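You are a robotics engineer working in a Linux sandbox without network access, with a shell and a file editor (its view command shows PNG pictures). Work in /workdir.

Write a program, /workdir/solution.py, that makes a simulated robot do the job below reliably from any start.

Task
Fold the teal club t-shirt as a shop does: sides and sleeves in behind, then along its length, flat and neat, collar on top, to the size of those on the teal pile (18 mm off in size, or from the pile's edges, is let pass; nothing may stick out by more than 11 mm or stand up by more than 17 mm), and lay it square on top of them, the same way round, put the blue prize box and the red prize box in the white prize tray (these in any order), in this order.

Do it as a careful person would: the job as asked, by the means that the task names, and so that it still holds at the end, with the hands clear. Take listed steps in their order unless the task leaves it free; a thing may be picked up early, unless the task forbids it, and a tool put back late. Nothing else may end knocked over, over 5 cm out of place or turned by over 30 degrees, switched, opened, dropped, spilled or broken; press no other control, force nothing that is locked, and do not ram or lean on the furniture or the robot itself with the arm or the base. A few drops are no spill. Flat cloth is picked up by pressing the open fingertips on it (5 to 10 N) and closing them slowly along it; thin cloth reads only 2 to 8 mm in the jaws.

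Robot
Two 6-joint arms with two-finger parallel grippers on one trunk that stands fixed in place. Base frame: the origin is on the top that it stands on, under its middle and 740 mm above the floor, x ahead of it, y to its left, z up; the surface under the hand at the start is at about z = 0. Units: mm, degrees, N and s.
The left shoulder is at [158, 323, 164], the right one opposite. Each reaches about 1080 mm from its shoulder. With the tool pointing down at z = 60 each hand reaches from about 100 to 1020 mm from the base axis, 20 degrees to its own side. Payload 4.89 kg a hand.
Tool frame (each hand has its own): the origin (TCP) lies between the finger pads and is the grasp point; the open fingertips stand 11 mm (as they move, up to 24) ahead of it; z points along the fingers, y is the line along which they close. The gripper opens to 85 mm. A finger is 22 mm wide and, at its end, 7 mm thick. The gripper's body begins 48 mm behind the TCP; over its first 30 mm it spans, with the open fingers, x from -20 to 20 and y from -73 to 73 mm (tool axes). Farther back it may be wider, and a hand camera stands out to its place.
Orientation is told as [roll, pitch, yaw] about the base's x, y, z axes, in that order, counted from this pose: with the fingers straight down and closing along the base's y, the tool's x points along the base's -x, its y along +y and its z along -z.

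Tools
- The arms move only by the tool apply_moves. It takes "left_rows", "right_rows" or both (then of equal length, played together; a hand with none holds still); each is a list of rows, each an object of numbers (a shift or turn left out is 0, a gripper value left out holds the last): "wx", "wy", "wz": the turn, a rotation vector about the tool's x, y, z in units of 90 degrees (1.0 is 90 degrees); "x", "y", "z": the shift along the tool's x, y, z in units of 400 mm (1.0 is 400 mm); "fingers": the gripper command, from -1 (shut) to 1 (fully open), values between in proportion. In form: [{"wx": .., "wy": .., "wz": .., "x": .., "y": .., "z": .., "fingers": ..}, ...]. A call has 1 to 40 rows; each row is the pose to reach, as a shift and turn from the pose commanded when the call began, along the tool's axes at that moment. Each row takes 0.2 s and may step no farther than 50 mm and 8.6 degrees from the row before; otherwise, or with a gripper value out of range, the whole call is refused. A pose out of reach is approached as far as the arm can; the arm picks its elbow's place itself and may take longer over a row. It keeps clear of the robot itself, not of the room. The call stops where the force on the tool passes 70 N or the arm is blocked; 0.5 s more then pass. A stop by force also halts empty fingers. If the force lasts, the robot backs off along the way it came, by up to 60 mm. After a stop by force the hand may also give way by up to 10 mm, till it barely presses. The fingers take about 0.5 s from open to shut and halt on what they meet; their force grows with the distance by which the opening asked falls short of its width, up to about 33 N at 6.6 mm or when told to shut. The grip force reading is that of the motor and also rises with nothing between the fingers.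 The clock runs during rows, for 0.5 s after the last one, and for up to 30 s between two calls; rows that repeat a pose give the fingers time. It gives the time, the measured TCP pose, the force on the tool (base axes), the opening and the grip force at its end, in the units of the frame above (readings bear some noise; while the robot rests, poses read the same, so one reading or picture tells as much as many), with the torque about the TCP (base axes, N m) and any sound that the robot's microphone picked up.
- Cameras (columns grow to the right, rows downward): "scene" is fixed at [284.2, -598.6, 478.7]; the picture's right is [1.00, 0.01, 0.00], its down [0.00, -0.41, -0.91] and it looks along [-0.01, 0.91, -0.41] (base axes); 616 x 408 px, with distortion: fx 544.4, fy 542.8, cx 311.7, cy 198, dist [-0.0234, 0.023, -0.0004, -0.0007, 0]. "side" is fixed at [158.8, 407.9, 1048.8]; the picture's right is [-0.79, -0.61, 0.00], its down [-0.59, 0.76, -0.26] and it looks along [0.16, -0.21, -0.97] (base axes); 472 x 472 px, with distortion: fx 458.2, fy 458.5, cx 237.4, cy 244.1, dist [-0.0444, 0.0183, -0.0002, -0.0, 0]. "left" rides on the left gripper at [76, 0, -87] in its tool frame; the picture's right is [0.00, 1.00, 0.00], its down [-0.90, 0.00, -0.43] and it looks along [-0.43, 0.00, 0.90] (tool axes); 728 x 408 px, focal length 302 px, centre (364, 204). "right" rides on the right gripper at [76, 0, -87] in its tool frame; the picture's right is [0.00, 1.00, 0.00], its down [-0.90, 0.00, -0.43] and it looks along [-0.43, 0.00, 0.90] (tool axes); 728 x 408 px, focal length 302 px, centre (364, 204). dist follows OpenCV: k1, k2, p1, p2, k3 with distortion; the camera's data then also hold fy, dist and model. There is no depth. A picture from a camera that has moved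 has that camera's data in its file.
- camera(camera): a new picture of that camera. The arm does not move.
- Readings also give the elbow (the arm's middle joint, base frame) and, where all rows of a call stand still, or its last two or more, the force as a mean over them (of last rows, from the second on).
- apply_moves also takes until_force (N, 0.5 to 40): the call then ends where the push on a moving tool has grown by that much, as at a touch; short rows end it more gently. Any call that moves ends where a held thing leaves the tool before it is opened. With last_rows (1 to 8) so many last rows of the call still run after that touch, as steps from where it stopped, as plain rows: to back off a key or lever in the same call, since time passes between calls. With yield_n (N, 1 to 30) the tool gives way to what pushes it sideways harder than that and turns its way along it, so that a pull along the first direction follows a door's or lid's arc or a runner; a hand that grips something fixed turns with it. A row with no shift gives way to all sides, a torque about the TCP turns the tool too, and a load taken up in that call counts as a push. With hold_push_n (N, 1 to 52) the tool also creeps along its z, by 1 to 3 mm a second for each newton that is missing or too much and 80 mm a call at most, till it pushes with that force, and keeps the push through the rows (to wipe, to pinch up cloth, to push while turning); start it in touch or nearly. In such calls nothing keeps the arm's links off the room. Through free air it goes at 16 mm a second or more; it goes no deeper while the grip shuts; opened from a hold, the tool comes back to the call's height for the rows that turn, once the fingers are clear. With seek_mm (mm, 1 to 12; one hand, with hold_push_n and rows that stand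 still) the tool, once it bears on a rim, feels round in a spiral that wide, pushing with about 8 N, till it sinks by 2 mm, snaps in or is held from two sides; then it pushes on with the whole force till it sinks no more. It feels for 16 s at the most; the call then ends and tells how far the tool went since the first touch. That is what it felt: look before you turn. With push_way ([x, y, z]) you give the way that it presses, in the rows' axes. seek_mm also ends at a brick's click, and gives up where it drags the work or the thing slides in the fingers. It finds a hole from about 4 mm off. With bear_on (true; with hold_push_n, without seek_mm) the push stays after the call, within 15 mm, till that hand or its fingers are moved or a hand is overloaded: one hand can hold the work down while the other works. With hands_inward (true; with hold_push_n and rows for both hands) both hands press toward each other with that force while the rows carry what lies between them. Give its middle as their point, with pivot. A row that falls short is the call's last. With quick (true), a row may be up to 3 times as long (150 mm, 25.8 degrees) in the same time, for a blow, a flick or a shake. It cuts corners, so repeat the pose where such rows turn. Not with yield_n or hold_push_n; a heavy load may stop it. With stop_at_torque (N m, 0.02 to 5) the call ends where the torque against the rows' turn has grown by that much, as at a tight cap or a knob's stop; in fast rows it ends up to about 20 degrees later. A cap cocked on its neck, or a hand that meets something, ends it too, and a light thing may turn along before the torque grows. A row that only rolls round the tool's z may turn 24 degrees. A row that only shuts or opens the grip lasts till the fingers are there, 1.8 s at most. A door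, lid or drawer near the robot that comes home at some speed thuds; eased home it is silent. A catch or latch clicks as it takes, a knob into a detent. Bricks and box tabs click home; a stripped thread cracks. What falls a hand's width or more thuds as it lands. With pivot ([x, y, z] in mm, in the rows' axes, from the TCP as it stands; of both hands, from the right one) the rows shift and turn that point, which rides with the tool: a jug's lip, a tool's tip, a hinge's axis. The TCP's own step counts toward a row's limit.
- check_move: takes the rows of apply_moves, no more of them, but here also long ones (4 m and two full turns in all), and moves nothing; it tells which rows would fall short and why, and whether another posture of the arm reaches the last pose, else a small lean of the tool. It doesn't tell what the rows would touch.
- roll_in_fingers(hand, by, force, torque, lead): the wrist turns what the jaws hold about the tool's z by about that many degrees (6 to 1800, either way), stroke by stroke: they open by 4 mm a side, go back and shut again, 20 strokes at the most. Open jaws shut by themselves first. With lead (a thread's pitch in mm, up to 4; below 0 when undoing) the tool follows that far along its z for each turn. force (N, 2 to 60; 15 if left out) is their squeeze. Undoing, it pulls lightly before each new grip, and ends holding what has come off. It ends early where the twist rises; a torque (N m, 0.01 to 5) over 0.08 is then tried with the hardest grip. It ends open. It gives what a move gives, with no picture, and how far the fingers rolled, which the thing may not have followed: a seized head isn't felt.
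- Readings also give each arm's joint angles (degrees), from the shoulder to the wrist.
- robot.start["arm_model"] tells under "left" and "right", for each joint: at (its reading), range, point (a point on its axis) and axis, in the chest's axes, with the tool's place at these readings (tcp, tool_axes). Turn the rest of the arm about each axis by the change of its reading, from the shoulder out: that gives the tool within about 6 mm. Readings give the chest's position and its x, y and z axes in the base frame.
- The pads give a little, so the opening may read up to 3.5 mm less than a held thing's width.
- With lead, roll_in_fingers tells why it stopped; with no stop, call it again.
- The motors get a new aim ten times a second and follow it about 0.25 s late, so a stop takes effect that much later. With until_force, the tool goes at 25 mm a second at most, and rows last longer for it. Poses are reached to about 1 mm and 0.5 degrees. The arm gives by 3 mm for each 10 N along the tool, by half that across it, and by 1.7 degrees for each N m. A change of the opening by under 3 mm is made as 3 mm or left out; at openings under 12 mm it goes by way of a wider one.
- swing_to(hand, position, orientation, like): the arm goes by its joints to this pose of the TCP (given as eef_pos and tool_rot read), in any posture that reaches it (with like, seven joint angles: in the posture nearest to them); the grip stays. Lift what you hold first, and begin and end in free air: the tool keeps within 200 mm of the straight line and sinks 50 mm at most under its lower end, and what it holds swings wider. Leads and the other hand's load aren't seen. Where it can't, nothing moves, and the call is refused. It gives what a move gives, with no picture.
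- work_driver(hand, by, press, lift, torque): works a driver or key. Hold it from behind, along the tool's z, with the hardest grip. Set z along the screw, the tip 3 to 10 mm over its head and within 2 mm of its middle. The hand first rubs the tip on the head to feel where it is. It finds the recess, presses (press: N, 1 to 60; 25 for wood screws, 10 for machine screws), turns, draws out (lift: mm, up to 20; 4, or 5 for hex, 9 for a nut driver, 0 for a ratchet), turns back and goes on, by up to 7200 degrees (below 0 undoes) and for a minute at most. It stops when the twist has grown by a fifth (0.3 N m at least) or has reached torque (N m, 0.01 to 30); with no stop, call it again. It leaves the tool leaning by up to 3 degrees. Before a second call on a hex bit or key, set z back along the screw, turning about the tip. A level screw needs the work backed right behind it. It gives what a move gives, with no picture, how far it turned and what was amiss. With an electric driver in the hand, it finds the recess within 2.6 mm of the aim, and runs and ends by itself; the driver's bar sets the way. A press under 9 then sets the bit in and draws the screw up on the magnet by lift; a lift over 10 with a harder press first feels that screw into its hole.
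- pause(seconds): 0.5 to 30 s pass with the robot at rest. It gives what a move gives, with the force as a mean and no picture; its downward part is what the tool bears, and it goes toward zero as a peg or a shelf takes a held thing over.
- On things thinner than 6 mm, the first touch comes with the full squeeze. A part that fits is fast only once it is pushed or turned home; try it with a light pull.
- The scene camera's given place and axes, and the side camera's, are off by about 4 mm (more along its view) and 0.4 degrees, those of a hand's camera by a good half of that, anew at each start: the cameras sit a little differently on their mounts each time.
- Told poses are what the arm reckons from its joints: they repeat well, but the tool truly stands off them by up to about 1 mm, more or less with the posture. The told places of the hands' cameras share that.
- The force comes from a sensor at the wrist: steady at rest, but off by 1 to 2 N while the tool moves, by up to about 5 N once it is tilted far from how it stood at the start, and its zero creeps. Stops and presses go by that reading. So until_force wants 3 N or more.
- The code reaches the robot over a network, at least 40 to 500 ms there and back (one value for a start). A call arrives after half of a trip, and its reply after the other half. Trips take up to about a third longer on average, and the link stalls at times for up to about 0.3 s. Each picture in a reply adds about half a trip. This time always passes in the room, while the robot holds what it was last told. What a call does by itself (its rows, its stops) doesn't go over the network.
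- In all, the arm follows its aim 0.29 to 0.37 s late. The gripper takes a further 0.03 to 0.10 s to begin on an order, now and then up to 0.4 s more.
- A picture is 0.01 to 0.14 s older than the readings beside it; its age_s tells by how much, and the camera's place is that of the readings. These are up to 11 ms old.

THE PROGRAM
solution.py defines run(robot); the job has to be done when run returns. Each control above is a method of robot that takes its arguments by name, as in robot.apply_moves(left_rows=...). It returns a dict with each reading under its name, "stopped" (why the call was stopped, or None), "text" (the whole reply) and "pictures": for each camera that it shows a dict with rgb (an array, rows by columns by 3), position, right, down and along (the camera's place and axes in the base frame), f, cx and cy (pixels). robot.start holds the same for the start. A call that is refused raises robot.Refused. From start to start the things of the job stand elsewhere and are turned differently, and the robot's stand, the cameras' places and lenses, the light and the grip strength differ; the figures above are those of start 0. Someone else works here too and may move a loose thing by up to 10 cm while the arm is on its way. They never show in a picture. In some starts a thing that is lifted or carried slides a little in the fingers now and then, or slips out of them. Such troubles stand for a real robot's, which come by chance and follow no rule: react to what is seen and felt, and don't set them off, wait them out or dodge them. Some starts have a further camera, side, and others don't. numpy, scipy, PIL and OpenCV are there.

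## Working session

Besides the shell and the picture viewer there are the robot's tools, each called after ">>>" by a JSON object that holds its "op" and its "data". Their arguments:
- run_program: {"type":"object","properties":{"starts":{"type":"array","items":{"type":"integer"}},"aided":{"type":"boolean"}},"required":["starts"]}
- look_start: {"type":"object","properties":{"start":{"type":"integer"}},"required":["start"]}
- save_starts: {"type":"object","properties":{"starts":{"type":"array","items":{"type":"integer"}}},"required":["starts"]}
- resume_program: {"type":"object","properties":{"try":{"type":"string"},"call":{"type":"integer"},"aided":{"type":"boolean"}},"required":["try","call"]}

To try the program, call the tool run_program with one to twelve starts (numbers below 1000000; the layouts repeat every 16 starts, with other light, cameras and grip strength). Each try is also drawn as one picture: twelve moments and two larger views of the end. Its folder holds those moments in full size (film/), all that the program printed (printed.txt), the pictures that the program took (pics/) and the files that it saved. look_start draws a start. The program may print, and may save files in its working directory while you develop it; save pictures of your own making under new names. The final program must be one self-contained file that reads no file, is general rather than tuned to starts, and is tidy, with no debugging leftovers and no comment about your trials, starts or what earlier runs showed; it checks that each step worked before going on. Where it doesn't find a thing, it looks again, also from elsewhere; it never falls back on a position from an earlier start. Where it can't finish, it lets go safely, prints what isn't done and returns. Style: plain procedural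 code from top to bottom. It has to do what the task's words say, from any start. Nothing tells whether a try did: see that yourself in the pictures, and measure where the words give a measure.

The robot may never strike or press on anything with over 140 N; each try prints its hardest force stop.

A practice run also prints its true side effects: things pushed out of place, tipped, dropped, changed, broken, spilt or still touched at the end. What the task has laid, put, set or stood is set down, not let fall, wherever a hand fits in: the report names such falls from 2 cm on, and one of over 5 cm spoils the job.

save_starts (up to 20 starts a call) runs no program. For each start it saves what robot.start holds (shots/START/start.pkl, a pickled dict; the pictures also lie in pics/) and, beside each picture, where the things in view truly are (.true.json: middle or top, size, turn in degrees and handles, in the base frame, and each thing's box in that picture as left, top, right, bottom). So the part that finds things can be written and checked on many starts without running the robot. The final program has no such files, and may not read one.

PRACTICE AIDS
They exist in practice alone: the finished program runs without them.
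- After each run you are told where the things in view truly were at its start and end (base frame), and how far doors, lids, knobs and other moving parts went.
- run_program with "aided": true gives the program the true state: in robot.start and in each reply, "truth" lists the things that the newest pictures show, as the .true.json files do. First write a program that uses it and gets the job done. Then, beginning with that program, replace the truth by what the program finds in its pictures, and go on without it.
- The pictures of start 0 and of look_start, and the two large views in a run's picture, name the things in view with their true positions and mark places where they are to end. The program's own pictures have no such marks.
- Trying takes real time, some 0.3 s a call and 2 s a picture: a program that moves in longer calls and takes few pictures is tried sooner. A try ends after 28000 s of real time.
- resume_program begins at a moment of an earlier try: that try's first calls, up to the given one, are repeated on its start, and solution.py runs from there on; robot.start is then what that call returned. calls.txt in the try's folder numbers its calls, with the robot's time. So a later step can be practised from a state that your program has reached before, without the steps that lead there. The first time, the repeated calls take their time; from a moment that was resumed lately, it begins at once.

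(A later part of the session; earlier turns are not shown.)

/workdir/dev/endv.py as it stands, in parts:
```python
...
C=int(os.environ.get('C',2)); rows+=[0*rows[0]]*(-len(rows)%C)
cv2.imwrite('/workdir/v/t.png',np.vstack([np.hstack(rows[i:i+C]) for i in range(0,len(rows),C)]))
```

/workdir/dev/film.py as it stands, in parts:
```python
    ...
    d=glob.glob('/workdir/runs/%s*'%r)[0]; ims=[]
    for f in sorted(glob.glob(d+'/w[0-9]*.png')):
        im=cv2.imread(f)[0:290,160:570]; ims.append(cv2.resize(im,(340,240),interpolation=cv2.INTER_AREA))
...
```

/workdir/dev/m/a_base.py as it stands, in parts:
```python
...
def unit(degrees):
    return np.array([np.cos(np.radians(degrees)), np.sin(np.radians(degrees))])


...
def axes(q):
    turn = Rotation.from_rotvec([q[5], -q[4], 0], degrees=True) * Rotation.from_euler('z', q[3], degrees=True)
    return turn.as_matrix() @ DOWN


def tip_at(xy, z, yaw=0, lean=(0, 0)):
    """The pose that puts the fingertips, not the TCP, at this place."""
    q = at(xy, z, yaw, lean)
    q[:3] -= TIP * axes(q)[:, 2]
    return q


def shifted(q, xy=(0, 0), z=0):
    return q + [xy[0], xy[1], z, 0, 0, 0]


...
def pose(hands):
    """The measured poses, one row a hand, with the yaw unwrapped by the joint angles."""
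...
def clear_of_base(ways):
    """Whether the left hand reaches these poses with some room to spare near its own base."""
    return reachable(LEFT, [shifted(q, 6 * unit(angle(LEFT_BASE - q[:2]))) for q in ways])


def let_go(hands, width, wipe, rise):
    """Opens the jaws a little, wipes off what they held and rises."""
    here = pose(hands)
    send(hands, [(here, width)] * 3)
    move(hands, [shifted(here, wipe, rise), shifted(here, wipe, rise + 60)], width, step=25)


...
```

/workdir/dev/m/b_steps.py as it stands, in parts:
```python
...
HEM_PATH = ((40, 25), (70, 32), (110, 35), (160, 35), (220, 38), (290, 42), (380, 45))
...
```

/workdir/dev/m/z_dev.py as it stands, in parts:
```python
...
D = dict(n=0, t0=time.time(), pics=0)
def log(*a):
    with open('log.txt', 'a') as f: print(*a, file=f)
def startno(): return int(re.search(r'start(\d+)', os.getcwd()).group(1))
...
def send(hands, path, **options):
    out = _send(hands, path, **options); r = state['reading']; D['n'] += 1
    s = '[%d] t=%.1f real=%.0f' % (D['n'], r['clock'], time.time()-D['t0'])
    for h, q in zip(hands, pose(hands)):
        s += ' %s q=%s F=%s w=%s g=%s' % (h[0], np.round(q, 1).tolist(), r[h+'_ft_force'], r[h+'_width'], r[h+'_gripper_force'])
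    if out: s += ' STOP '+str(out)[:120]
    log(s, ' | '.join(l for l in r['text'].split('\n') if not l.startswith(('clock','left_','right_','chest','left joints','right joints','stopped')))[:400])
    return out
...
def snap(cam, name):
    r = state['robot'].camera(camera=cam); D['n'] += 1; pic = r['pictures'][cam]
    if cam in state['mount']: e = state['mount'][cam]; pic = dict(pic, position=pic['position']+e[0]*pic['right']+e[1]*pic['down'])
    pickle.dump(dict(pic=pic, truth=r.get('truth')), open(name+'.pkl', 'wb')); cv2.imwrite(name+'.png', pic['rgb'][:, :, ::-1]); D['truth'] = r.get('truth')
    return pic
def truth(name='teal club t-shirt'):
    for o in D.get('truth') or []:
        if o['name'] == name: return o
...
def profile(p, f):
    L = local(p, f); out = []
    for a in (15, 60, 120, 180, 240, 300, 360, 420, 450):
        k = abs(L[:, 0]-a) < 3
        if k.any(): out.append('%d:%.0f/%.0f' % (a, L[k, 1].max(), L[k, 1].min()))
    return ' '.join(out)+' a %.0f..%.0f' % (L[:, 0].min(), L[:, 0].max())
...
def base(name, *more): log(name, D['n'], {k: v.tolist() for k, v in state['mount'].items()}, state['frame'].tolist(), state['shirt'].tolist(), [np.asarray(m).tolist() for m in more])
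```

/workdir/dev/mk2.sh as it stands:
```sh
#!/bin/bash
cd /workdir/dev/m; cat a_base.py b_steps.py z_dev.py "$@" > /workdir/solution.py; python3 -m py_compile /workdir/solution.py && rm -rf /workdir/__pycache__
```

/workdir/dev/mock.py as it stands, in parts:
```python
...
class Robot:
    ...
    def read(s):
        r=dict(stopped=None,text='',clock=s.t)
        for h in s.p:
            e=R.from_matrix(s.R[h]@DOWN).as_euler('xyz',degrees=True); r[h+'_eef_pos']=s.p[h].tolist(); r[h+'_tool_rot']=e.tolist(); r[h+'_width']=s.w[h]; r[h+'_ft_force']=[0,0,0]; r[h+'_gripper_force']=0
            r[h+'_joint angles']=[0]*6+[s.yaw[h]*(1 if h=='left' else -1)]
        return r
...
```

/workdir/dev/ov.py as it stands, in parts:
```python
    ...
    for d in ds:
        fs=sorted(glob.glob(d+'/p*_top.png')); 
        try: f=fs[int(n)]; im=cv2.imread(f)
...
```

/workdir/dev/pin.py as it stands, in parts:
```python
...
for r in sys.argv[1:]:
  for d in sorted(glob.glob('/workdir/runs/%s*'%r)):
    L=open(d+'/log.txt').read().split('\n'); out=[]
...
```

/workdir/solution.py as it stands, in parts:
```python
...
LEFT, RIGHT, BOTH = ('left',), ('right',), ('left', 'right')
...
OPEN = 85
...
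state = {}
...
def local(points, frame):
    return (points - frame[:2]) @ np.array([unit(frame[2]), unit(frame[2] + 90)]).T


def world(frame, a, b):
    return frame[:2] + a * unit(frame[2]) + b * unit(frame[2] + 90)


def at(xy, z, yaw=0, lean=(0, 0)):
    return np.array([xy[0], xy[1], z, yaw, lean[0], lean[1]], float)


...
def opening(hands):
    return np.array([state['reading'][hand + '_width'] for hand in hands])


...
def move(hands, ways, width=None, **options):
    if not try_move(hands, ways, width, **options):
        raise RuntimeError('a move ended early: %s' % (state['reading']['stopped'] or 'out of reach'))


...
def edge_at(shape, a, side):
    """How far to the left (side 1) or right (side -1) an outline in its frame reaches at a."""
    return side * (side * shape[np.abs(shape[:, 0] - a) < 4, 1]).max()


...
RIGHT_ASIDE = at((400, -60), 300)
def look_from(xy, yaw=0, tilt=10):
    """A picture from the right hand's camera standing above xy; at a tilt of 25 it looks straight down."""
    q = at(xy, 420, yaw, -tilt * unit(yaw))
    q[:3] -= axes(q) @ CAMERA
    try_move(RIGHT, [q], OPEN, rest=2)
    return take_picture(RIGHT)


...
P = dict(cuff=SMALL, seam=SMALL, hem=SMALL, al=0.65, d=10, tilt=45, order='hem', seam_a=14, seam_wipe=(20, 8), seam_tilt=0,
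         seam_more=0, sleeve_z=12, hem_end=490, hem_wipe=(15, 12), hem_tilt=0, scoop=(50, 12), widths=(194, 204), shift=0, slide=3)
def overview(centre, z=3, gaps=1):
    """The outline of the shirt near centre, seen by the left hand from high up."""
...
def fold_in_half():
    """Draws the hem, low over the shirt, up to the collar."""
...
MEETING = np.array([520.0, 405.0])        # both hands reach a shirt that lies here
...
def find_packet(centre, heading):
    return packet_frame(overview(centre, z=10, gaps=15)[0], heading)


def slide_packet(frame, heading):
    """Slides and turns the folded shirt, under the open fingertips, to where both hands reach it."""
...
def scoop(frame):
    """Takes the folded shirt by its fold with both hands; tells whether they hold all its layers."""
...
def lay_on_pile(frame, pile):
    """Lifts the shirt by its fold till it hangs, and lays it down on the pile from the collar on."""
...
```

```bash
cd /workdir; grep -h "BASE1" runs/022_start144/log.txt runs/022_start150/log.txt runs/021_start135/log.txt | cut -c1-60; sed -n 72,82p runs/022_start144/calls.txt | cut -c1-150; grep -n "^\[7[3-9]\]\|\[7[3-9]\] {" runs/022_start144/log.txt | cut -c1-150
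cd dev/m; cat >> z_dev.py <<'EOF'
def runno(): return int(re.search(r'runs/(\d+)', os.getcwd()).group(1))
def restore(robot, run, tag):
    state.update(robot=robot, reading=robot.start)
    line = [l for l in open('/workdir/runs/%s/log.txt' % run) if l.startswith(tag+' ')][0]
    n, mount, frame, shirt, more = eval('['+re.sub(r'([\d\]}]) ([\[{])', r'\1,\2', line[len(tag)+1:])+']')
    state.update(mount={k: np.array(v) for k, v in mount.items()}, frame=np.array(frame), shirt=np.array(shirt)); return [np.array(m) for m in more]
def watch(): move(RIGHT, [at((470, 50), 250, -90, (0, 30)), at((450, 300), 170, -90, (0, 80))], OPEN)
def unwatch(): move(RIGHT, [at((470, 50), 250, -90, (0, 30)), RIGHT_ASIDE], OPEN)
def film(): snap('right', 'w%03d' % D['n']); t = truth(); log('W', t and (t['top_z'], t['own_corners']))
EOF
cat > r1.py <<'EOF'
def pats(spots, yaw, width=30, z=24):
    move(LEFT, [at(spots[0], 52, yaw)], width)
    path = []
    for s in spots: path += [(at(s, 52, yaw), width)] + [(at(s, z, yaw), width)]*3 + [(at(s, 52, yaw), width)]
    while path: send(LEFT, path[:40]); path = path[40:]
def run(robot):
    pile, = restore(robot, '022_start144', 'BASE1')
    state['outline'], _ = overview(state['shirt']); f = state['frame']; shape = local(state['outline'], f); log(profile(state['outline'], f))
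    watch(); film()
    pats([world(f, a, edge_at(shape, a, -1)+9) for a in range(50, 440, 55)], f[2]+90)
    state['outline'], _ = overview(state['shirt']); log(profile(state['outline'], f)); film()
    unwatch()
    P.update(slide=5)
    fold_in_half()
    frame, length, width = find_packet(world(state['frame'], 360, 0), state['frame'][2]); log('PACKET', frame, length, width); base('BASE2', pile, frame)
    slide_packet(frame, 138)
    frame, length, width = find_packet(MEETING, 126); log('PACKET', frame, length, width); base('BASE3', pile, frame)
    log('SCOOP', scoop(frame), opening(BOTH))
    lay_on_pile(frame, pile); base('BASE4', pile)
    look_from((130, 190), tilt=25); snap('right', 'end'); log('END', truth())
    look_from((330, 190), 0, 55); snap('right', 'e1')
def after_lay(ways, pile): pass
EOF
bash ../mk2.sh r1.py; python3 - <<'EOF'
ns={}; exec(open('/workdir/solution.py').read(),ns)
class R: start={}
print(ns['restore'](R,'022_start144','BASE1'),ns['state'])
EOF
```

```text
BASE1 72 {'left': [0.9244805264109173, -0.5616233228013476],
BASE1 88 {'left': [2.549607618308339, 1.1102745939063006], '
BASE1 74 {'left': [-0.002376103741199854, -0.503249955012430
72 142.3 s camera
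73 145.6 s apply_moves
74 145.7 s check_move
75 145.8 s check_move
76 147.3 s apply_moves
77 147.3 s camera
78 148.7 s apply_moves
79 156.2 s apply_moves
80 161.3 s apply_moves
81 161.4 s camera
82 163.9 s apply_moves
75:[73] t=145.6 real=1610 l q=[330.8, 640.2, 200.0, 90.3, 0.2, -0.3] F=[-0.1, 0.4, 0.5] w=24.1 g=0.1 
76:[76] t=147.3 real=1614 l q=[193.4, 632.2, 82.8, 90.2, 0.1, -8.0] F=[0.5, 0.0, 0.2] w=24.1 g=0.0 
77:[78] t=148.7 real=1621 l q=[193.4, 632.2, 32.3, 90.2, -0.1, -8.0] F=[-0.3, -0.5, 0.5] w=24.1 g=0.1 
78:[79] t=156.2 real=1771 l q=[193.8, 632.3, 27.0, 90.1, -0.3, -7.4] F=[0.9, 0.6, 8.6] w=3.6 g=4.7 
[array([-25.93805764, 206.79096695,  -3.74723124])] {'robot': <class '__main__.R'>, 'reading': {}, 'mount': {'left': array([ 0.92448053, -0.56162332]), 'right': array([1.76346991, 2.97883855])}, 'frame': array([1.83112924e+02, 6.26853609e+02, 1.88519104e-01]), 'shirt': array([450.08818097, 622.27482087])}
```

```bash
cd /workdir/dev/m; cat > r1.py <<'EOF'
SRC = {144: '022_start144', 150: '022_start150', 135: '021_start135'}
def pats(spots, yaw, width=30, z=24):
    move(LEFT, [at(spots[0], 52, yaw)], width)
    path = []
    for s in spots: path += [(at(s, 52, yaw), width)] + [(at(s, z, yaw), width)]*3 + [(at(s, 52, yaw), width)]
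    while path: send(LEFT, path[:40]); path = path[40:]
def rest_of_job(pile):
    P.update(slide=5)
    frame, length, width = find_packet(world(state['frame'], 360, 0), state['frame'][2]); log('PACKET', frame, length, width); base('BASE2', pile, frame)
    slide_packet(frame, 138)
    frame, length, width = find_packet(MEETING, 126); log('PACKET', frame, length, width); base('BASE3', pile, frame)
    log('SCOOP', scoop(frame), opening(BOTH))
    lay_on_pile(frame, pile); base('BASE4', pile)
    look_from((130, 190), tilt=25); snap('right', 'end'); log('END', truth())
    look_from((330, 190), 0, 55); snap('right', 'e1')
def gather(a0=15):
    f = state['frame']; shape = local(state['outline'], f); low, high = [(edge_at(shape, a, 1) + edge_at(shape, a, -1)) / 2 for a in (20, 430)]
    for tilt in (0, 15, 25, 32):
        start = at(world(f, a0, low), 0, f[2], -tilt*unit(f[2])); start[:3] -= 12*axes(start)[:, 2]; start[2] += 22+11*np.sin(np.radians(tilt))
        if clear_of_base([shifted(start, z=50), shifted(start, z=-12)]): break
    move(LEFT, [shifted(start, z=50), start], OPEN); here = pose(LEFT)[0]
    send(LEFT, [(here, w) for w in [85]*7+[0]*2], hold_push_n=7, push_way=[float(-x) for x in axes(here)[2]]); film()
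    for a, z in HEM_PATH+((475, 28),):
        move(LEFT, [tip_at(world(f, a, np.interp(a, (0, 450), (low, high))), z, f[2], -min(tilt, 20 if a > 300 else 90)*unit(f[2]))], step=35); film()
    let_go(LEFT, 40, 15*unit(f[2]), 12); move(LEFT, [at(world(f, 300, 0), 250, f[2])]); film()
def run(robot):
    pile, = restore(robot, SRC[startno()], 'BASE1')
    state['outline'], _ = overview(state['shirt']); f = state['frame']; shape = local(state['outline'], f); log(profile(state['outline'], f))
    watch(); film()
    if startno() == 144:
        pats([world(f, a, edge_at(shape, a, -1)+9) for a in range(60, 440, 52)], f[2]+90)
        state['outline'], _ = overview(state['shirt']); log(profile(state['outline'], f)); film()
        unwatch(); fold_in_half()
    else:
        gather(); unwatch()
    rest_of_job(pile)
def after_lay(ways, pile): pass
EOF
bash ../mk2.sh r1.py
```

```text
(no output)
```

>>> {"op": "resume_program", "data": {"try": "022_start144", "call": 72, "aided": true}}

```text
start 144: the program crashed; ended at 152 s after 5 calls; force stops 0; side effects: none; picture: runs/023_start144/film.png
truly, at the start (base frame, mm): teal club t-shirt middle [449.0, 625.0, 2.0], its own corners (two of the hem, then the upper outer ends) [[189.0, 443.0, 2.0], [189.0, 807.0, 3.0], [576.0, 900.0, 3.0], [576.0, 350.0, 3.0]], the middle of its top edge [673.0, 625.0, 2.0], 100% lying open; blue prize box middle [432.0, 4.0, 20.0], turned -105.0 degrees; prize tray top [310.0, 220.0, 4.0], turned -90.0 degrees; red prize box middle [351.0, 26.0, 20.0], turned -105.0 degrees; prize board middle [391.0, 15.0, 4.0], turned -105.0 degrees; white prize tray middle [310.0, 220.0, 18.0], turned -90.0 degrees
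truly, at the end (base frame, mm): teal club t-shirt middle [440.0, 632.0, 6.0], its own corners (two of the hem, then the upper outer ends) [[191.0, 607.0, 17.0], [192.0, 654.0, 18.0], [562.0, 592.0, 12.0], [567.0, 684.0, 16.0]], the middle of its top edge [660.0, 626.0, 2.0], 55% lying open; blue prize box middle [432.0, 4.0, 20.0], turned -105.0 degrees; prize tray top [310.0, 220.0, 4.0], turned -90.0 degrees; red prize box middle [351.0, 26.0, 20.0], turned -105.0 degrees; white prize tray middle [310.0, 220.0, 18.0], turned -90.0 degrees; prize board middle [391.0, 15.0, 4.0], turned -105.0 degrees; folded club t-shirt middle [93.0, 201.0, 10.0], turned -96.0 degrees; folded club t-shirt middle [84.0, 201.0, 31.0], turned -93.0 degrees
Traceback (most recent call last):
  File "solution.py", line 762, in run
    pats([world(f, a, edge_at(shape, a, -1)+9) for a in range(60, 440, 52)], f[2]+90)
    ~~~~^^^^^^^^^^^^^^^^^^^^^^^^^^^^^^^^^^^^^^^^^^^^^^^^^^^^^^^^^^^^^^^^^^^^^^^^^^^^^
  File "solution.py", line 734, in pats
    move(LEFT, [at(spots[0], 52, yaw)], width)
    ~~~~^^^^^^^^^^^^^^^^^^^^^^^^^^^^^^^^^^^^^^
  File "solution.py", line 144, in move
    raise RuntimeError('a move ended early: %s' % (state['reading']['stopped'] or 'out of reach'))
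RuntimeError: a move ended early: out of reach
```

>>> {"op": "resume_program", "data": {"try": "022_start150", "call": 88, "aided": true}}

```text
start 150: the program crashed; ended at 233 s after 32 calls; force stops 1, the hardest at 70 N; side effects: none; picture: runs/024_start150/film.png
truly, at the start (base frame, mm): teal club t-shirt middle [460.0, 657.0, 2.0], its own corners (two of the hem, then the upper outer ends) [[204.0, 470.0, 2.0], [197.0, 834.0, 3.0], [582.0, 934.0, 3.0], [592.0, 385.0, 3.0]], the middle of its top edge [684.0, 661.0, 2.0], 100% lying open; blue prize box middle [418.0, 44.0, 20.0], turned -91.0 degrees; prize tray top [310.0, 220.0, 4.0], turned -90.0 degrees; red prize box middle [334.0, 45.0, 20.0], turned -91.0 degrees; prize board middle [376.0, 44.0, 4.0], turned -91.0 degrees; white prize tray middle [310.0, 220.0, 18.0], turned -90.0 degrees; folded club t-shirt middle [85.0, 202.0, 31.0], turned -90.0 degrees
truly, at the end (base frame, mm): teal club t-shirt middle [721.0, 665.0, -73.0], its own corners (two of the hem, then the upper outer ends) [[668.0, 648.0, 41.0], [674.0, 677.0, 52.0], [766.0, 660.0, -200.0], [789.0, 656.0, -204.0]], the middle of its top edge [756.0, 669.0, -254.0], 14% lying open; blue prize box middle [418.0, 44.0, 20.0], turned -91.0 degrees; prize tray top [310.0, 220.0, 4.0], turned -90.0 degrees; red prize box middle [334.0, 45.0, 20.0], turned -91.0 degrees; prize board middle [376.0, 44.0, 4.0], turned -91.0 degrees; white prize tray middle [310.0, 220.0, 18.0], turned -90.0 degrees
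Traceback (most recent call last):
  File "solution.py", line 767, in run
    rest_of_job(pile)
    ~~~~~~~~~~~^^^^^^
  File "solution.py", line 741, in rest_of_job
    slide_packet(frame, 138)
    ~~~~~~~~~~~~^^^^^^^^^^^^
  File "solution.py", line 557, in slide_packet
    move(LEFT, [at(centre, 120, frame[2]), at(centre, 34, frame[2])], OPEN)
    ~~~~^^^^^^^^^^^^^^^^^^^^^^^^^^^^^^^^^^^^^^^^^^^^^^^^^^^^^^^^^^^^^^^^^^^
  File "solution.py", line 144, in move
    raise RuntimeError('a move ended early: %s' % (state['reading']['stopped'] or 'out of reach'))
RuntimeError: a move ended early: stopped in row 13 (left hand): the force on the tool passed its limit at 70 N (the readings are from after the stop); the commanded pose is now the measured one
```

```bash
cd /workdir; ls -ld --time-style=full-iso runs/02[34]*/solution.py runs/02[34]*/log.txt; cat runs/023*/log.txt runs/024*/log.txt | cut -c1-210
```

```text
-rw-r--r-- 1 agent agent   833 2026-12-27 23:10:33.436271310 +0000 runs/023_start144/log.txt
-rw-r--r-- 1 agent agent 36386 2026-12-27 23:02:29.182909425 +0000 runs/023_start144/solution.py
-rw-r--r-- 1 agent agent  3889 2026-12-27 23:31:28.762071498 +0000 runs/024_start150/log.txt
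-rw-r--r-- 1 agent agent 36386 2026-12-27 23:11:12.719551497 +0000 runs/024_start150/solution.py
[1] t=143.6 real=474 l q=[409.8, 622.8, 489.7, -0.1, -7.6, 0.1] F=[-0.2, -0.1, 0.4] w=85.2 g=0.0 
PIC p01_overview [2] {'centre': [440.0, 632.0, 6.0], 'top_z': 24.0, 'own_corners': [[191.0, 607.0, 17.0], [192.0, 654.0, 18.0], [562.0, 592.0, 12.0], [567.0, 684.0, 16.0]]}
15:98/-97 60:102/-99 120:105/-102 180:108/-102 240:111/-102 300:111/-103 360:112/-103 420:111/-105 450:109/-106 a -0..492
[3] t=148.4 real=479 r q=[448.9, 300.0, 170.4, -90.2, -0.3, 79.8] F=[0.9, -1.1, 0.7] w=85.2 g=0.1 
W (24.0, [[191.0, 607.0, 17.0], [192.0, 654.0, 18.0], [562.0, 592.0, 12.0], [567.0, 684.0, 16.0]])
[5] t=151.7 real=483 l q=[250.4, 538.8, 71.0, 86.7, -0.4, -0.4] F=[-0.3, -0.7, 0.5] w=30.0 g=0.1 left hand out of reach, approached as far as the arm can: row 12 (row 12: the arm would meet the robot's body; sh
[1] t=190.8 real=966 l q=[410.7, 654.2, 489.7, 0.1, -7.0, -0.1] F=[0.2, -0.1, 0.2] w=84.8 g=0.2 
PIC p01_overview [2] {'centre': [448.0, 659.0, 6.0], 'top_z': 23.0, 'own_corners': [[206.0, 631.0, 14.0], [200.0, 676.0, 17.0], [574.0, 615.0, 5.0], [583.0, 703.0, 20.0]]}
15:97/-94 60:99/-97 120:101/-100 180:101/-103 240:101/-104 300:101/-106 360:99/-111 420:97/-117 450:99/-119 a -2..485
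[3] t=195.9 real=976 r q=[450.1, 299.6, 169.2, -90.3, 0.1, 79.5] F=[0.2, -0.9, -2.6] w=85.2 g=0.0 
W (23.0, [[206.0, 631.0, 14.0], [200.0, 676.0, 17.0], [574.0, 615.0, 5.0], [583.0, 703.0, 20.0]])
[6] t=199.5 real=982 l q=[208.7, 654.3, 35.0, 2.5, -0.2, -0.0] F=[0.7, -0.5, 0.4] w=84.8 g=0.1 
[7] t=204.1 real=1021 l q=[208.8, 655.3, 29.1, 2.5, -0.1, 0.2] F=[1.5, 1.1, 6.5] w=7.6 g=17.0 
W (30.0, [[204.0, 652.0, 13.0], [202.0, 657.0, 24.0], [571.0, 614.0, 5.0], [580.0, 703.0, 20.0]])
[9] t=205.4 real=1041 l q=[233.3, 651.4, 46.7, 2.9, 0.1, -0.1] F=[0.4, -0.4, -0.3] w=7.2 g=17.2 
W (46.0, [[229.0, 648.0, 31.0], [226.0, 653.0, 42.0], [572.0, 614.0, 5.0], [580.0, 703.0, 20.0]])
[11] t=206.7 real=1056 l q=[264.0, 653.2, 55.4, 2.9, -0.1, -0.1] F=[-0.2, 0.5, -0.1] w=7.2 g=17.0 
W (53.0, [[259.0, 649.0, 40.0], [257.0, 655.0, 50.0], [572.0, 614.0, 5.0], [580.0, 703.0, 20.0]])
[13] t=208.4 real=1072 l q=[303.8, 653.6, 59.3, 2.4, 0.3, 0.2] F=[0.5, -0.5, 0.0] w=7.2 g=17.2 
W (57.0, [[299.0, 650.0, 43.0], [296.0, 655.0, 54.0], [572.0, 614.0, 5.0], [580.0, 703.0, 20.0]])
[15] t=209.9 real=1088 l q=[353.1, 656.5, 58.3, 2.8, -0.4, -0.2] F=[0.3, -0.1, 0.8] w=7.2 g=17.1 
W (56.0, [[348.0, 653.0, 43.0], [346.0, 658.0, 53.0], [572.0, 615.0, 5.0], [581.0, 703.0, 20.0]])
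[17] t=211.3 real=1105 l q=[413.8, 655.6, 63.1, 2.8, 0.2, 0.3] F=[-0.2, -0.1, 0.4] w=7.2 g=17.4 
W (62.0, [[409.0, 652.0, 47.0], [406.0, 657.0, 58.0], [580.0, 615.0, 5.0], [589.0, 703.0, 20.0]])
[19] t=212.8 real=1122 l q=[483.6, 658.4, 65.6, 2.8, -0.2, -0.2] F=[-0.4, -0.2, 0.0] w=7.2 g=17.2 
W (64.0, [[478.0, 655.0, 50.0], [476.0, 660.0, 61.0], [631.0, 617.0, 5.0], [640.0, 704.0, 20.0]])
[21] t=214.5 real=1142 l q=[573.3, 659.6, 69.8, 2.8, 0.1, 0.2] F=[-0.3, -0.4, 0.3] w=7.2 g=17.5 
W (68.0, [[568.0, 657.0, 54.0], [566.0, 662.0, 65.0], [743.0, 617.0, -5.0], [759.0, 705.0, -6.0]])
[23] t=216.3 real=1168 l q=[668.3, 662.5, 52.0, 2.7, 0.2, -0.1] F=[0.3, -0.4, 0.8] w=7.2 g=16.9 
W (55.0, [[663.0, 660.0, 36.0], [661.0, 665.0, 47.0], [750.0, 648.0, -161.0], [788.0, 678.0, -164.0]])
[25] t=218.2 real=1186 l q=[668.3, 662.6, 52.1, 2.7, 0.3, -0.1] F=[0.4, -0.5, 0.6] w=40.4 g=0.1 
[26] t=219.7 real=1196 l q=[683.2, 663.6, 123.9, 2.7, 0.4, 0.0] F=[0.9, 0.2, -0.6] w=40.4 g=0.0 
[27] t=221.5 real=1202 l q=[494.4, 665.2, 251.1, 2.7, 0.0, 0.0] F=[1.3, -0.5, 0.4] w=40.4 g=0.0 
W (55.0, [[668.0, 648.0, 41.0], [674.0, 677.0, 52.0], [766.0, 660.0, -200.0], [789.0, 656.0, -204.0]])
[29] t=226.4 real=1208 r q=[400.1, -60.1, 299.1, 0.0, 0.2, 0.2] F=[0.1, 0.7, -0.2] w=85.2 g=0.1 
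[30] t=229.0 real=1211 l q=[410.6, 667.9, 490.7, 0.0, -0.3, -0.1] F=[0.7, -0.3, 0.3] w=85.2 g=0.0 
PIC p02_overview [31] {'centre': [721.0, 665.0, -73.0], 'top_z': 55.0, 'own_corners': [[668.0, 648.0, 41.0], [674.0, 677.0, 52.0], [766.0, 660.0, -200.0], [789.0, 656.0, -204.0]]}
PACKET [643.0823943  640.46974129  19.86426672] 124.2288784004196 156.5973062711084
BASE2 31 {'left': [2.549607618308339, 1.1102745939063006], 'right': [0.760500819921982, 3.0712714351671977]} [193.5855163482088, 650.2462143318661, 2.7366767562893157] [458.9867749488983, 654.503387998922] [[-3
[32] t=232.6 real=1215 l q=[744.3, 679.3, 123.7, 19.5, -0.3, -0.2] F=[0.9, -0.5, 0.3] w=85.2 g=0.1 STOP stopped in row 13 (left hand): the force on the tool passed its limit at 70 N (the readings are from after
```

```bash
cd /workdir; cat > dev/wv.py <<'EOF'
#!/usr/bin/env python3
# wv.py RUN... : filmed steps and top views
import glob,cv2,numpy as np,sys
rows=[]
for r in sys.argv[1:]:
    d=glob.glob('/workdir/runs/%s*'%r)[0]; fs=sorted(glob.glob(d+'/w[0-9]*.png'))
    ims=[cv2.resize(cv2.imread(f)[70:270,120:620],None,fx=0.76,fy=0.76,interpolation=cv2.INTER_AREA) for f in fs]
    h,w=ims[0].shape[:2]
    for f in sorted(glob.glob(d+'/p*_top.png')):
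        t=np.rot90(cv2.imread(f),-1)[185:505]; t=cv2.resize(t,None,fx=h/t.shape[0],fy=h/t.shape[0],interpolation=cv2.INTER_AREA); ims.append(cv2.copyMakeBorder(t,0,0,0,w-t.shape[1],0))
    cv2.putText(ims[0],r,(3,14),0,0.5,(0,0,255),1)
    ims+=[0*ims[0]]*(-len(ims)%5); rows+=[np.hstack(ims[i:i+5]) for i in range(0,len(ims),5)]
cv2.imwrite('/workdir/v/t.png',(255*(np.vstack(rows)/255.)**0.7).astype('u1'))
EOF
python3 dev/wv.py 024
```

```text
(no output)
```

View /workdir/v/t.png

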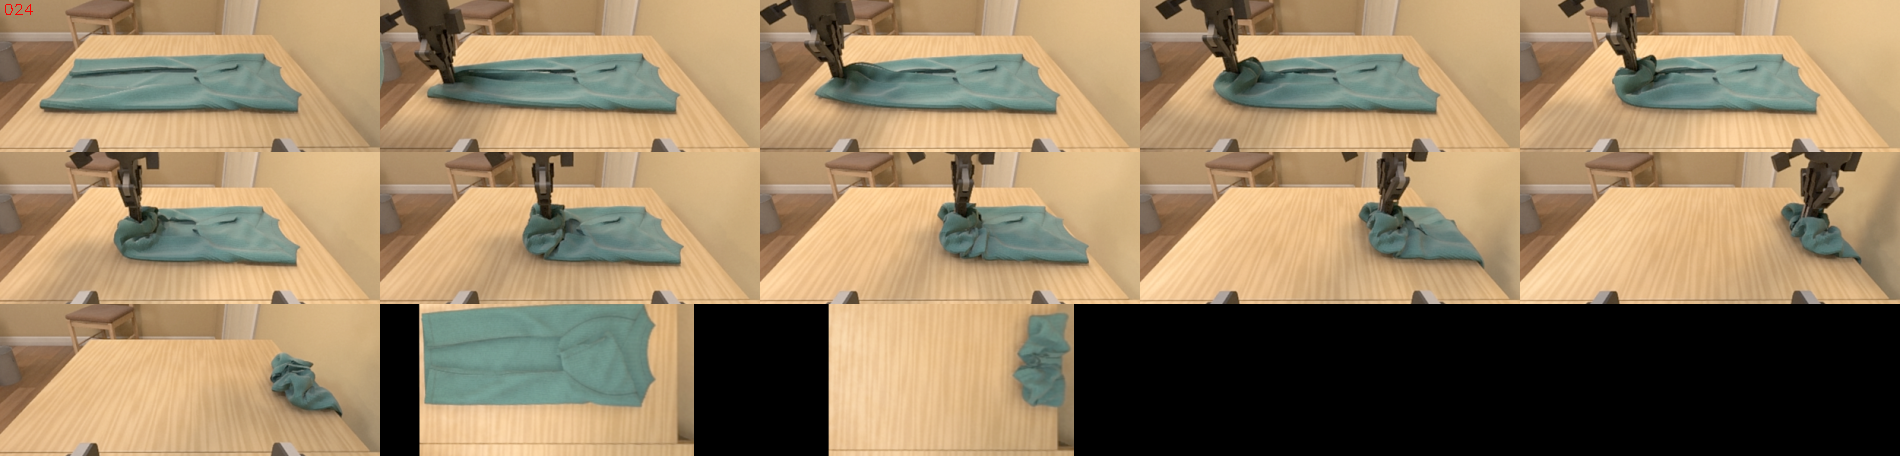

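```bash
cd /workdir/dev/m; python3 - <<'EOF'
s=open('r1.py').read()
s=s[:s.index('def gather')]+'''def ends():
    f = state['frame']; shape = local(state['outline'], f); return f, shape, [(edge_at(shape, a, 1) + edge_at(shape, a, -1)) / 2 for a in (20, 430)]
def gather(a0, path, width=85):
    f, shape, (low, high) = ends()
    for tilt in (0, 15, 25, 32):
        start = at(world(f, a0, low), 0, f[2], -tilt*unit(f[2])); start[:3] -= 12*axes(start)[:, 2]; start[2] += 22+11*np.sin(np.radians(tilt))
        if clear_of_base([shifted(start, z=50), shifted(start, z=-12)]): break
    move(LEFT, [shifted(start, z=50), start], width); here = pose(LEFT)[0]
    send(LEFT, [(here, w) for w in [width]*7+[0]*2], hold_push_n=7, push_way=[float(-x) for x in axes(here)[2]]); film()
    for a, z, t in path:
        move(LEFT, [tip_at(world(f, a, np.interp(a, (0, 450), (low, high))), z, f[2], -t*unit(f[2]))], step=35); film()
    let_go(LEFT, 40, 15*unit(f[2]), 12); move(LEFT, [at(world(f, 300, 0), 250, f[2])]); film()
def centre(path, width=24, inset=11):
    f, shape, (low, high) = ends(); hem = np.median(shape[(np.abs(shape[:, 1] - low) < 15) & (shape[:, 0] < 60), 0]); yaw, aside = f[2] + 90, unit(f[2] - 90)
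    move(LEFT, [at((330, 640), 200, yaw)], width)
    for tilt in (0, 8, 16, 24, 32):
        start = tip_at(world(f, hem + inset, low), 7 + 11 * np.sin(np.radians(tilt)), yaw, tilt * aside)
        if clear_of_base([shifted(start, z=50), shifted(start, z=-7)]): break
    move(LEFT, [shifted(start, z=50), start], width); here = pose(LEFT)[0]
    send(LEFT, [(here, w) for w in [width]*5+[17, 12]*(width < 27)+[0]*2], hold_push_n=8, push_way=[float(-x) for x in axes(here)[2]]); film()
    for a, z, t in path:
        move(LEFT, [tip_at(world(f, a, np.interp(a, (0, 450), (low, high))), z, yaw, tilt*max(1-a/200, 0)*aside-t*unit(f[2]))], step=35); film()
    let_go(LEFT, 20, 15*unit(f[2]), 12); move(LEFT, [at(world(f, 300, 0), 250, yaw)]); film()
def run(robot):
    pile, = restore(robot, SRC[startno()], 'BASE1')
    state['outline'], _ = overview(state['shirt']); f = state['frame']; shape = local(state['outline'], f); log(profile(state['outline'], f))
    watch(); k = runno()
    if k == 25: gather(15, ((45, 55, 10), (110, 110, 20), (200, 120, 30), (300, 115, 30), (400, 80, 20), (475, 28, 15)))
    if k == 26: centre(((35, 40, 15), (80, 60, 35), (150, 65, 45), (240, 65, 45), (340, 60, 30), (467, 28, 15)), 40, 19)
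    if k == 27:
        film(); pats([world(f, a, edge_at(shape, a, 1)-9) for a in range(30, 440, 50)], f[2]+90)
        state['outline'], _ = overview(state['shirt']); log(profile(state['outline'], f)); film(); return
    overview(world(f, 360, 0))
def after_lay(ways, pile): pass
'''
open('r1.py','w').write(s)
EOF
bash ../mk2.sh r1.py
```

```text
(no output)
```

>>> {"op": "resume_program", "data": {"try": "022_start150", "call": 88, "aided": true}}

```text
start 150: the program ran to its end; ended at 224 s after 25 calls; force stops 0; side effects: none; picture: runs/025_start150/film.png
truly, at the start (base frame, mm): teal club t-shirt middle [460.0, 657.0, 2.0], its own corners (two of the hem, then the upper outer ends) [[204.0, 470.0, 2.0], [197.0, 834.0, 3.0], [582.0, 934.0, 3.0], [592.0, 385.0, 3.0]], the middle of its top edge [684.0, 661.0, 2.0], 100% lying open; blue prize box middle [418.0, 44.0, 20.0], turned -91.0 degrees; prize tray top [310.0, 220.0, 4.0], turned -90.0 degrees; red prize box middle [334.0, 45.0, 20.0], turned -91.0 degrees; prize board middle [376.0, 44.0, 4.0], turned -91.0 degrees; white prize tray middle [310.0, 220.0, 18.0], turned -90.0 degrees; folded club t-shirt middle [85.0, 202.0, 31.0], turned -90.0 degrees
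truly, at the end (base frame, mm): teal club t-shirt middle [582.0, 660.0, 13.0], its own corners (two of the hem, then the upper outer ends) [[678.0, 645.0, 49.0], [678.0, 679.0, 51.0], [578.0, 614.0, 5.0], [592.0, 702.0, 9.0]], the middle of its top edge [669.0, 665.0, 2.0], 24% lying open; blue prize box middle [418.0, 44.0, 20.0], turned -91.0 degrees; prize tray top [310.0, 220.0, 4.0], turned -90.0 degrees; red prize box middle [334.0, 45.0, 20.0], turned -91.0 degrees; white prize tray middle [310.0, 220.0, 18.0], turned -90.0 degrees; prize board middle [376.0, 44.0, 4.0], turned -91.0 degrees; folded club t-shirt middle [85.0, 202.0, 31.0], turned -90.0 degrees; folded club t-shirt middle [94.0, 205.0, 10.0], turned -93.0 degrees
```

>>> {"op": "resume_program", "data": {"try": "022_start150", "call": 88, "aided": true}}

```text
start 150: the program ran to its end; ended at 225 s after 26 calls; force stops 0; side effects: none; picture: runs/026_start150/film.png
truly, at the start (base frame, mm): teal club t-shirt middle [460.0, 657.0, 2.0], its own corners (two of the hem, then the upper outer ends) [[204.0, 470.0, 2.0], [197.0, 834.0, 3.0], [582.0, 934.0, 3.0], [592.0, 385.0, 3.0]], the middle of its top edge [684.0, 661.0, 2.0], 100% lying open; blue prize box middle [418.0, 44.0, 20.0], turned -91.0 degrees; prize tray top [310.0, 220.0, 4.0], turned -90.0 degrees; red prize box middle [334.0, 45.0, 20.0], turned -91.0 degrees; prize board middle [376.0, 44.0, 4.0], turned -91.0 degrees; white prize tray middle [310.0, 220.0, 18.0], turned -90.0 degrees; folded club t-shirt middle [85.0, 202.0, 31.0], turned -90.0 degrees
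truly, at the end (base frame, mm): teal club t-shirt middle [549.0, 661.0, 14.0], its own corners (two of the hem, then the upper outer ends) [[566.0, 639.0, 13.0], [667.0, 677.0, 2.0], [568.0, 614.0, 5.0], [579.0, 703.0, 10.0]], the middle of its top edge [659.0, 665.0, 2.0], 26% lying open; blue prize box middle [418.0, 44.0, 20.0], turned -91.0 degrees; prize tray top [310.0, 220.0, 4.0], turned -90.0 degrees; red prize box middle [334.0, 45.0, 20.0], turned -91.0 degrees; white prize tray middle [310.0, 220.0, 18.0], turned -90.0 degrees; prize board middle [376.0, 44.0, 4.0], turned -91.0 degrees; folded club t-shirt middle [85.0, 202.0, 31.0], turned -90.0 degrees; folded club t-shirt middle [94.0, 205.0, 10.0], turned -93.0 degrees
```

>>> {"op": "resume_program", "data": {"try": "022_start144", "call": 72, "aided": true}}

```text
start 144: the program crashed; ended at 152 s after 6 calls; force stops 0; side effects: none; picture: runs/027_start144/film.png
truly, at the start (base frame, mm): teal club t-shirt middle [449.0, 625.0, 2.0], its own corners (two of the hem, then the upper outer ends) [[189.0, 443.0, 2.0], [189.0, 807.0, 3.0], [576.0, 900.0, 3.0], [576.0, 350.0, 3.0]], the middle of its top edge [673.0, 625.0, 2.0], 100% lying open; blue prize box middle [432.0, 4.0, 20.0], turned -105.0 degrees; prize tray top [310.0, 220.0, 4.0], turned -90.0 degrees; red prize box middle [351.0, 26.0, 20.0], turned -105.0 degrees; prize board middle [391.0, 15.0, 4.0], turned -105.0 degrees; white prize tray middle [310.0, 220.0, 18.0], turned -90.0 degrees
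truly, at the end (base frame, mm): teal club t-shirt middle [440.0, 632.0, 6.0], its own corners (two of the hem, then the upper outer ends) [[191.0, 607.0, 17.0], [192.0, 654.0, 18.0], [562.0, 592.0, 12.0], [567.0, 684.0, 16.0]], the middle of its top edge [660.0, 626.0, 2.0], 55% lying open; blue prize box middle [432.0, 4.0, 20.0], turned -105.0 degrees; prize tray top [310.0, 220.0, 4.0], turned -90.0 degrees; red prize box middle [351.0, 26.0, 20.0], turned -105.0 degrees; white prize tray middle [310.0, 220.0, 18.0], turned -90.0 degrees; prize board middle [391.0, 15.0, 4.0], turned -105.0 degrees; folded club t-shirt middle [84.0, 201.0, 31.0], turned -93.0 degrees; folded club t-shirt middle [93.0, 201.0, 10.0], turned -96.0 degrees
Traceback (most recent call last):
  File "solution.py", line 777, in run
    film(); pats([world(f, a, edge_at(shape, a, 1)-9) for a in range(30, 440, 50)], f[2]+90)
            ~~~~^^^^^^^^^^^^^^^^^^^^^^^^^^^^^^^^^^^^^^^^^^^^^^^^^^^^^^^^^^^^^^^^^^^^^^^^^^^^
  File "solution.py", line 737, in pats
    while path: send(LEFT, path[:40]); path = path[40:]
                ~~~~^^^^^^^^^^^^^^^^^
  File "solution.py", line 684, in send
    out = _send(hands, path, **options); r = state['reading']; D['n'] += 1
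  File "solution.py", line 117, in send
    state['reading'] = state['robot'].apply_moves(**rows_for(hands, path), **options)
                       ~~~~~~~~~~~~~~~~~~~~~~~~~~^^^^^^^^^^^^^^^^^^^^^^^^^^^^^^^^^^^^
Refused: row 6 steps farther than a row can; nothing moved
```

```bash
cd /workdir; cat runs/027*/log.txt | cut -c1-210; grep -h "w=" runs/02[56]*/log.txt | cut -c1-130; python3 dev/wv.py 025 026 027
```

```text
[1] t=143.6 real=1 l q=[409.7, 622.9, 489.8, -0.1, -7.6, 0.1] F=[-0.2, -0.1, 0.4] w=85.2 g=0.0 
PIC p01_overview [2] {'centre': [440.0, 632.0, 6.0], 'top_z': 24.0, 'own_corners': [[191.0, 607.0, 17.0], [192.0, 654.0, 18.0], [562.0, 592.0, 12.0], [567.0, 684.0, 16.0]]}
15:98/-97 60:101/-99 120:105/-102 180:108/-103 240:111/-102 300:111/-103 360:112/-103 420:111/-105 450:109/-107 a 1..492
[3] t=148.4 real=6 r q=[449.2, 300.1, 170.0, -90.2, -0.2, 79.8] F=[0.4, -1.0, 0.3] w=85.2 g=0.0 
W (24.0, [[191.0, 607.0, 17.0], [192.0, 654.0, 18.0], [562.0, 592.0, 12.0], [567.0, 684.0, 16.0]])
[5] t=151.7 real=9 l q=[212.7, 715.4, 51.4, 90.5, 0.2, -0.2] F=[-0.2, 0.0, 0.4] w=30.0 g=0.0 
[1] t=190.8 real=2 l q=[410.8, 654.1, 489.5, 0.1, -7.0, -0.1] F=[0.2, -0.1, 0.2] w=84.8 g=0.1 
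[3] t=195.8 real=8 r q=[449.8, 299.5, 169.3, -90.2, -0.0, 79.7] F=[-0.1, -0.8, -2.7] w=85.2 g=0.0 
[5] t=199.2 real=13 l q=[208.5, 654.1, 34.5, 2.5, -0.1, -0.1] F=[0.6, -0.7, 0.4] w=84.8 g=0.0 
[6] t=203.8 real=44 l q=[208.9, 655.3, 29.1, 2.4, -0.0, 0.2] F=[1.5, 0.2, 6.3] w=7.2 g=18.7 
[8] t=205.4 real=59 l q=[242.4, 651.5, 76.3, 2.7, -10.0, -0.7] F=[0.7, -0.4, -0.3] w=7.2 g=18.7 
[10] t=207.2 real=72 l q=[311.7, 654.4, 132.7, 2.7, -19.8, -0.6] F=[-0.5, -0.2, 0.0] w=7.2 g=18.5 
[12] t=209.0 real=88 l q=[405.4, 656.9, 139.9, 2.9, -30.1, -1.7] F=[-0.5, 0.0, 0.4] w=7.2 g=18.7 
[14] t=211.6 real=116 l q=[505.7, 659.1, 135.7, 2.9, -30.0, -1.7] F=[-0.9, -0.3, 0.0] w=7.2 g=18.3 
[16] t=213.2 real=164 l q=[601.9, 661.0, 103.4, 2.9, -20.2, -0.8] F=[-0.7, -1.0, 0.5] w=7.2 g=19.2 
[18] t=214.9 real=201 l q=[673.8, 662.2, 51.1, 2.6, -15.1, -1.0] F=[-1.2, -0.6, 0.4] w=7.2 g=18.9 
[20] t=217.6 real=258 l q=[674.6, 662.1, 50.4, 2.7, -14.9, -1.0] F=[-0.6, -0.2, 0.8] w=40.4 g=0.1 
[21] t=219.2 real=282 l q=[688.7, 662.3, 123.0, 2.7, -14.9, -1.0] F=[0.0, 0.0, 0.0] w=40.4 g=0.0 
[22] t=221.1 real=285 l q=[493.4, 664.9, 250.6, 2.4, 0.1, 0.4] F=[0.7, 0.1, -0.1] w=40.4 g=0.1 
[24] t=224.0 real=289 l q=[410.9, 668.1, 490.5, 0.2, -0.4, -0.1] F=[0.2, -0.4, -0.2] w=85.2 g=0.0 
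[1] t=190.8 real=2 l q=[410.8, 654.1, 489.5, 0.1, -7.0, -0.1] F=[0.5, -0.2, 0.4] w=84.8 g=0.1 
[3] t=195.9 real=8 r q=[449.6, 299.2, 169.4, -90.2, 0.1, 79.5] F=[0.3, -1.0, -2.5] w=85.2 g=0.0 
[4] t=199.1 real=12 l q=[330.1, 641.4, 200.4, 92.7, -0.0, 0.1] F=[0.9, -0.6, 0.7] w=40.0 g=0.0 
[6] t=201.2 real=18 l q=[212.7, 652.1, 31.3, 92.5, -0.0, 0.1] F=[0.8, 0.3, 0.6] w=40.0 g=0.1 
[7] t=204.6 real=57 l q=[214.1, 652.9, 26.9, 92.6, -0.0, 0.4] F=[1.1, -0.8, 11.2] w=3.6 g=29.6 
[9] t=206.1 real=81 l q=[234.4, 652.2, 60.4, 92.7, -15.1, -1.0] F=[0.1, -0.3, -0.4] w=3.6 g=30.1 
[11] t=207.7 real=102 l q=[287.0, 654.0, 79.6, 92.7, -35.2, -1.7] F=[-1.2, -0.4, 0.8] w=3.6 g=30.1 
[13] t=209.5 real=113 l q=[360.5, 655.8, 82.3, 93.0, -44.4, -2.3] F=[-1.0, -0.8, 1.4] w=3.6 g=29.4 
[15] t=211.2 real=124 l q=[450.2, 656.9, 81.7, 92.4, -45.0, -2.1] F=[-1.4, -0.8, 1.0] w=3.6 g=29.7 
[17] t=212.9 real=135 l q=[545.6, 659.6, 80.9, 92.7, -30.4, -1.4] F=[-0.9, -0.4, -0.5] w=3.2 g=29.8 
[19] t=214.7 real=146 l q=[666.7, 663.4, 51.7, 92.8, -14.8, -0.5] F=[-0.7, -0.2, 0.2] w=3.2 g=29.8 
[21] t=216.6 real=155 l q=[666.7, 663.7, 51.4, 92.8, -14.8, -0.5] F=[-0.4, -0.3, 0.3] w=20.4 g=0.0 
[22] t=218.2 real=162 l q=[681.8, 663.3, 123.5, 92.8, -14.8, -0.5] F=[0.1, -0.3, -0.2] w=20.4 g=0.0 
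[23] t=219.9 real=165 l q=[493.0, 665.0, 249.6, 92.8, 0.1, -0.2] F=[0.5, -0.7, 0.0] w=20.4 g=0.1 
[25] t=224.6 real=169 l q=[409.7, 666.9, 491.0, 0.0, 0.0, 0.3] F=[0.4, -0.4, 0.2] w=85.2 g=0.1 
```

View /workdir/v/t.png

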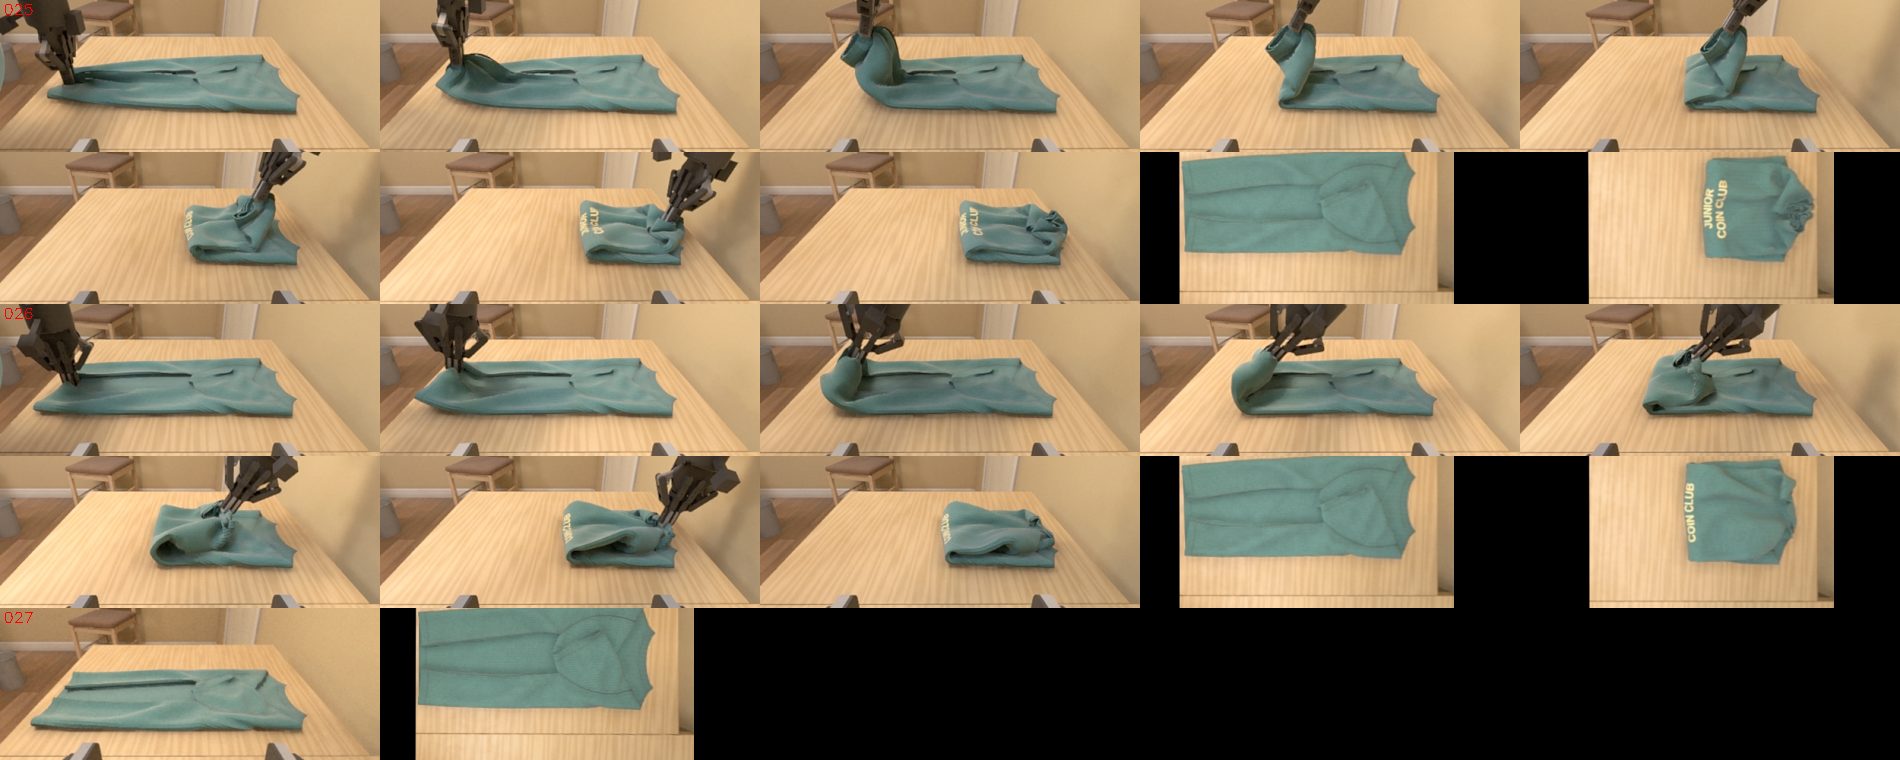

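```bash
cd /workdir/dev/m; python3 - <<'EOF'
s=open('r1.py').read()
s=s[:s.index('    if k == 25')]+'''    if k == 28:
        film(); pats([world(f, a, edge_at(shape, a, 1)-9) for a in range(25, 440, 45)], f[2]+90)
        state['outline'], _ = overview(state['shirt']); log(profile(state['outline'], f)); film()
        gather(15, ((40, 55, 20), (100, 110, 40), (200, 120, 50), (300, 100, 50), (420, 35, 40)))
    if k == 29: gather(15, ((40, 55, 20), (100, 110, 40), (200, 120, 50), (300, 100, 50), (420, 35, 40)))
    unwatch(); rest_of_job(pile)
def after_lay(ways, pile): pass
'''
s=s.replace("P.update(slide=5)","P.update(slide=5, shift=25)").replace("    slide_packet(frame, 138)","    if not 170 < length < 290: return\n    slide_packet(frame, 138)")
open('r1.py','w').write(s)
EOF
bash ../mk2.sh r1.py
```

```text
(no output)
```

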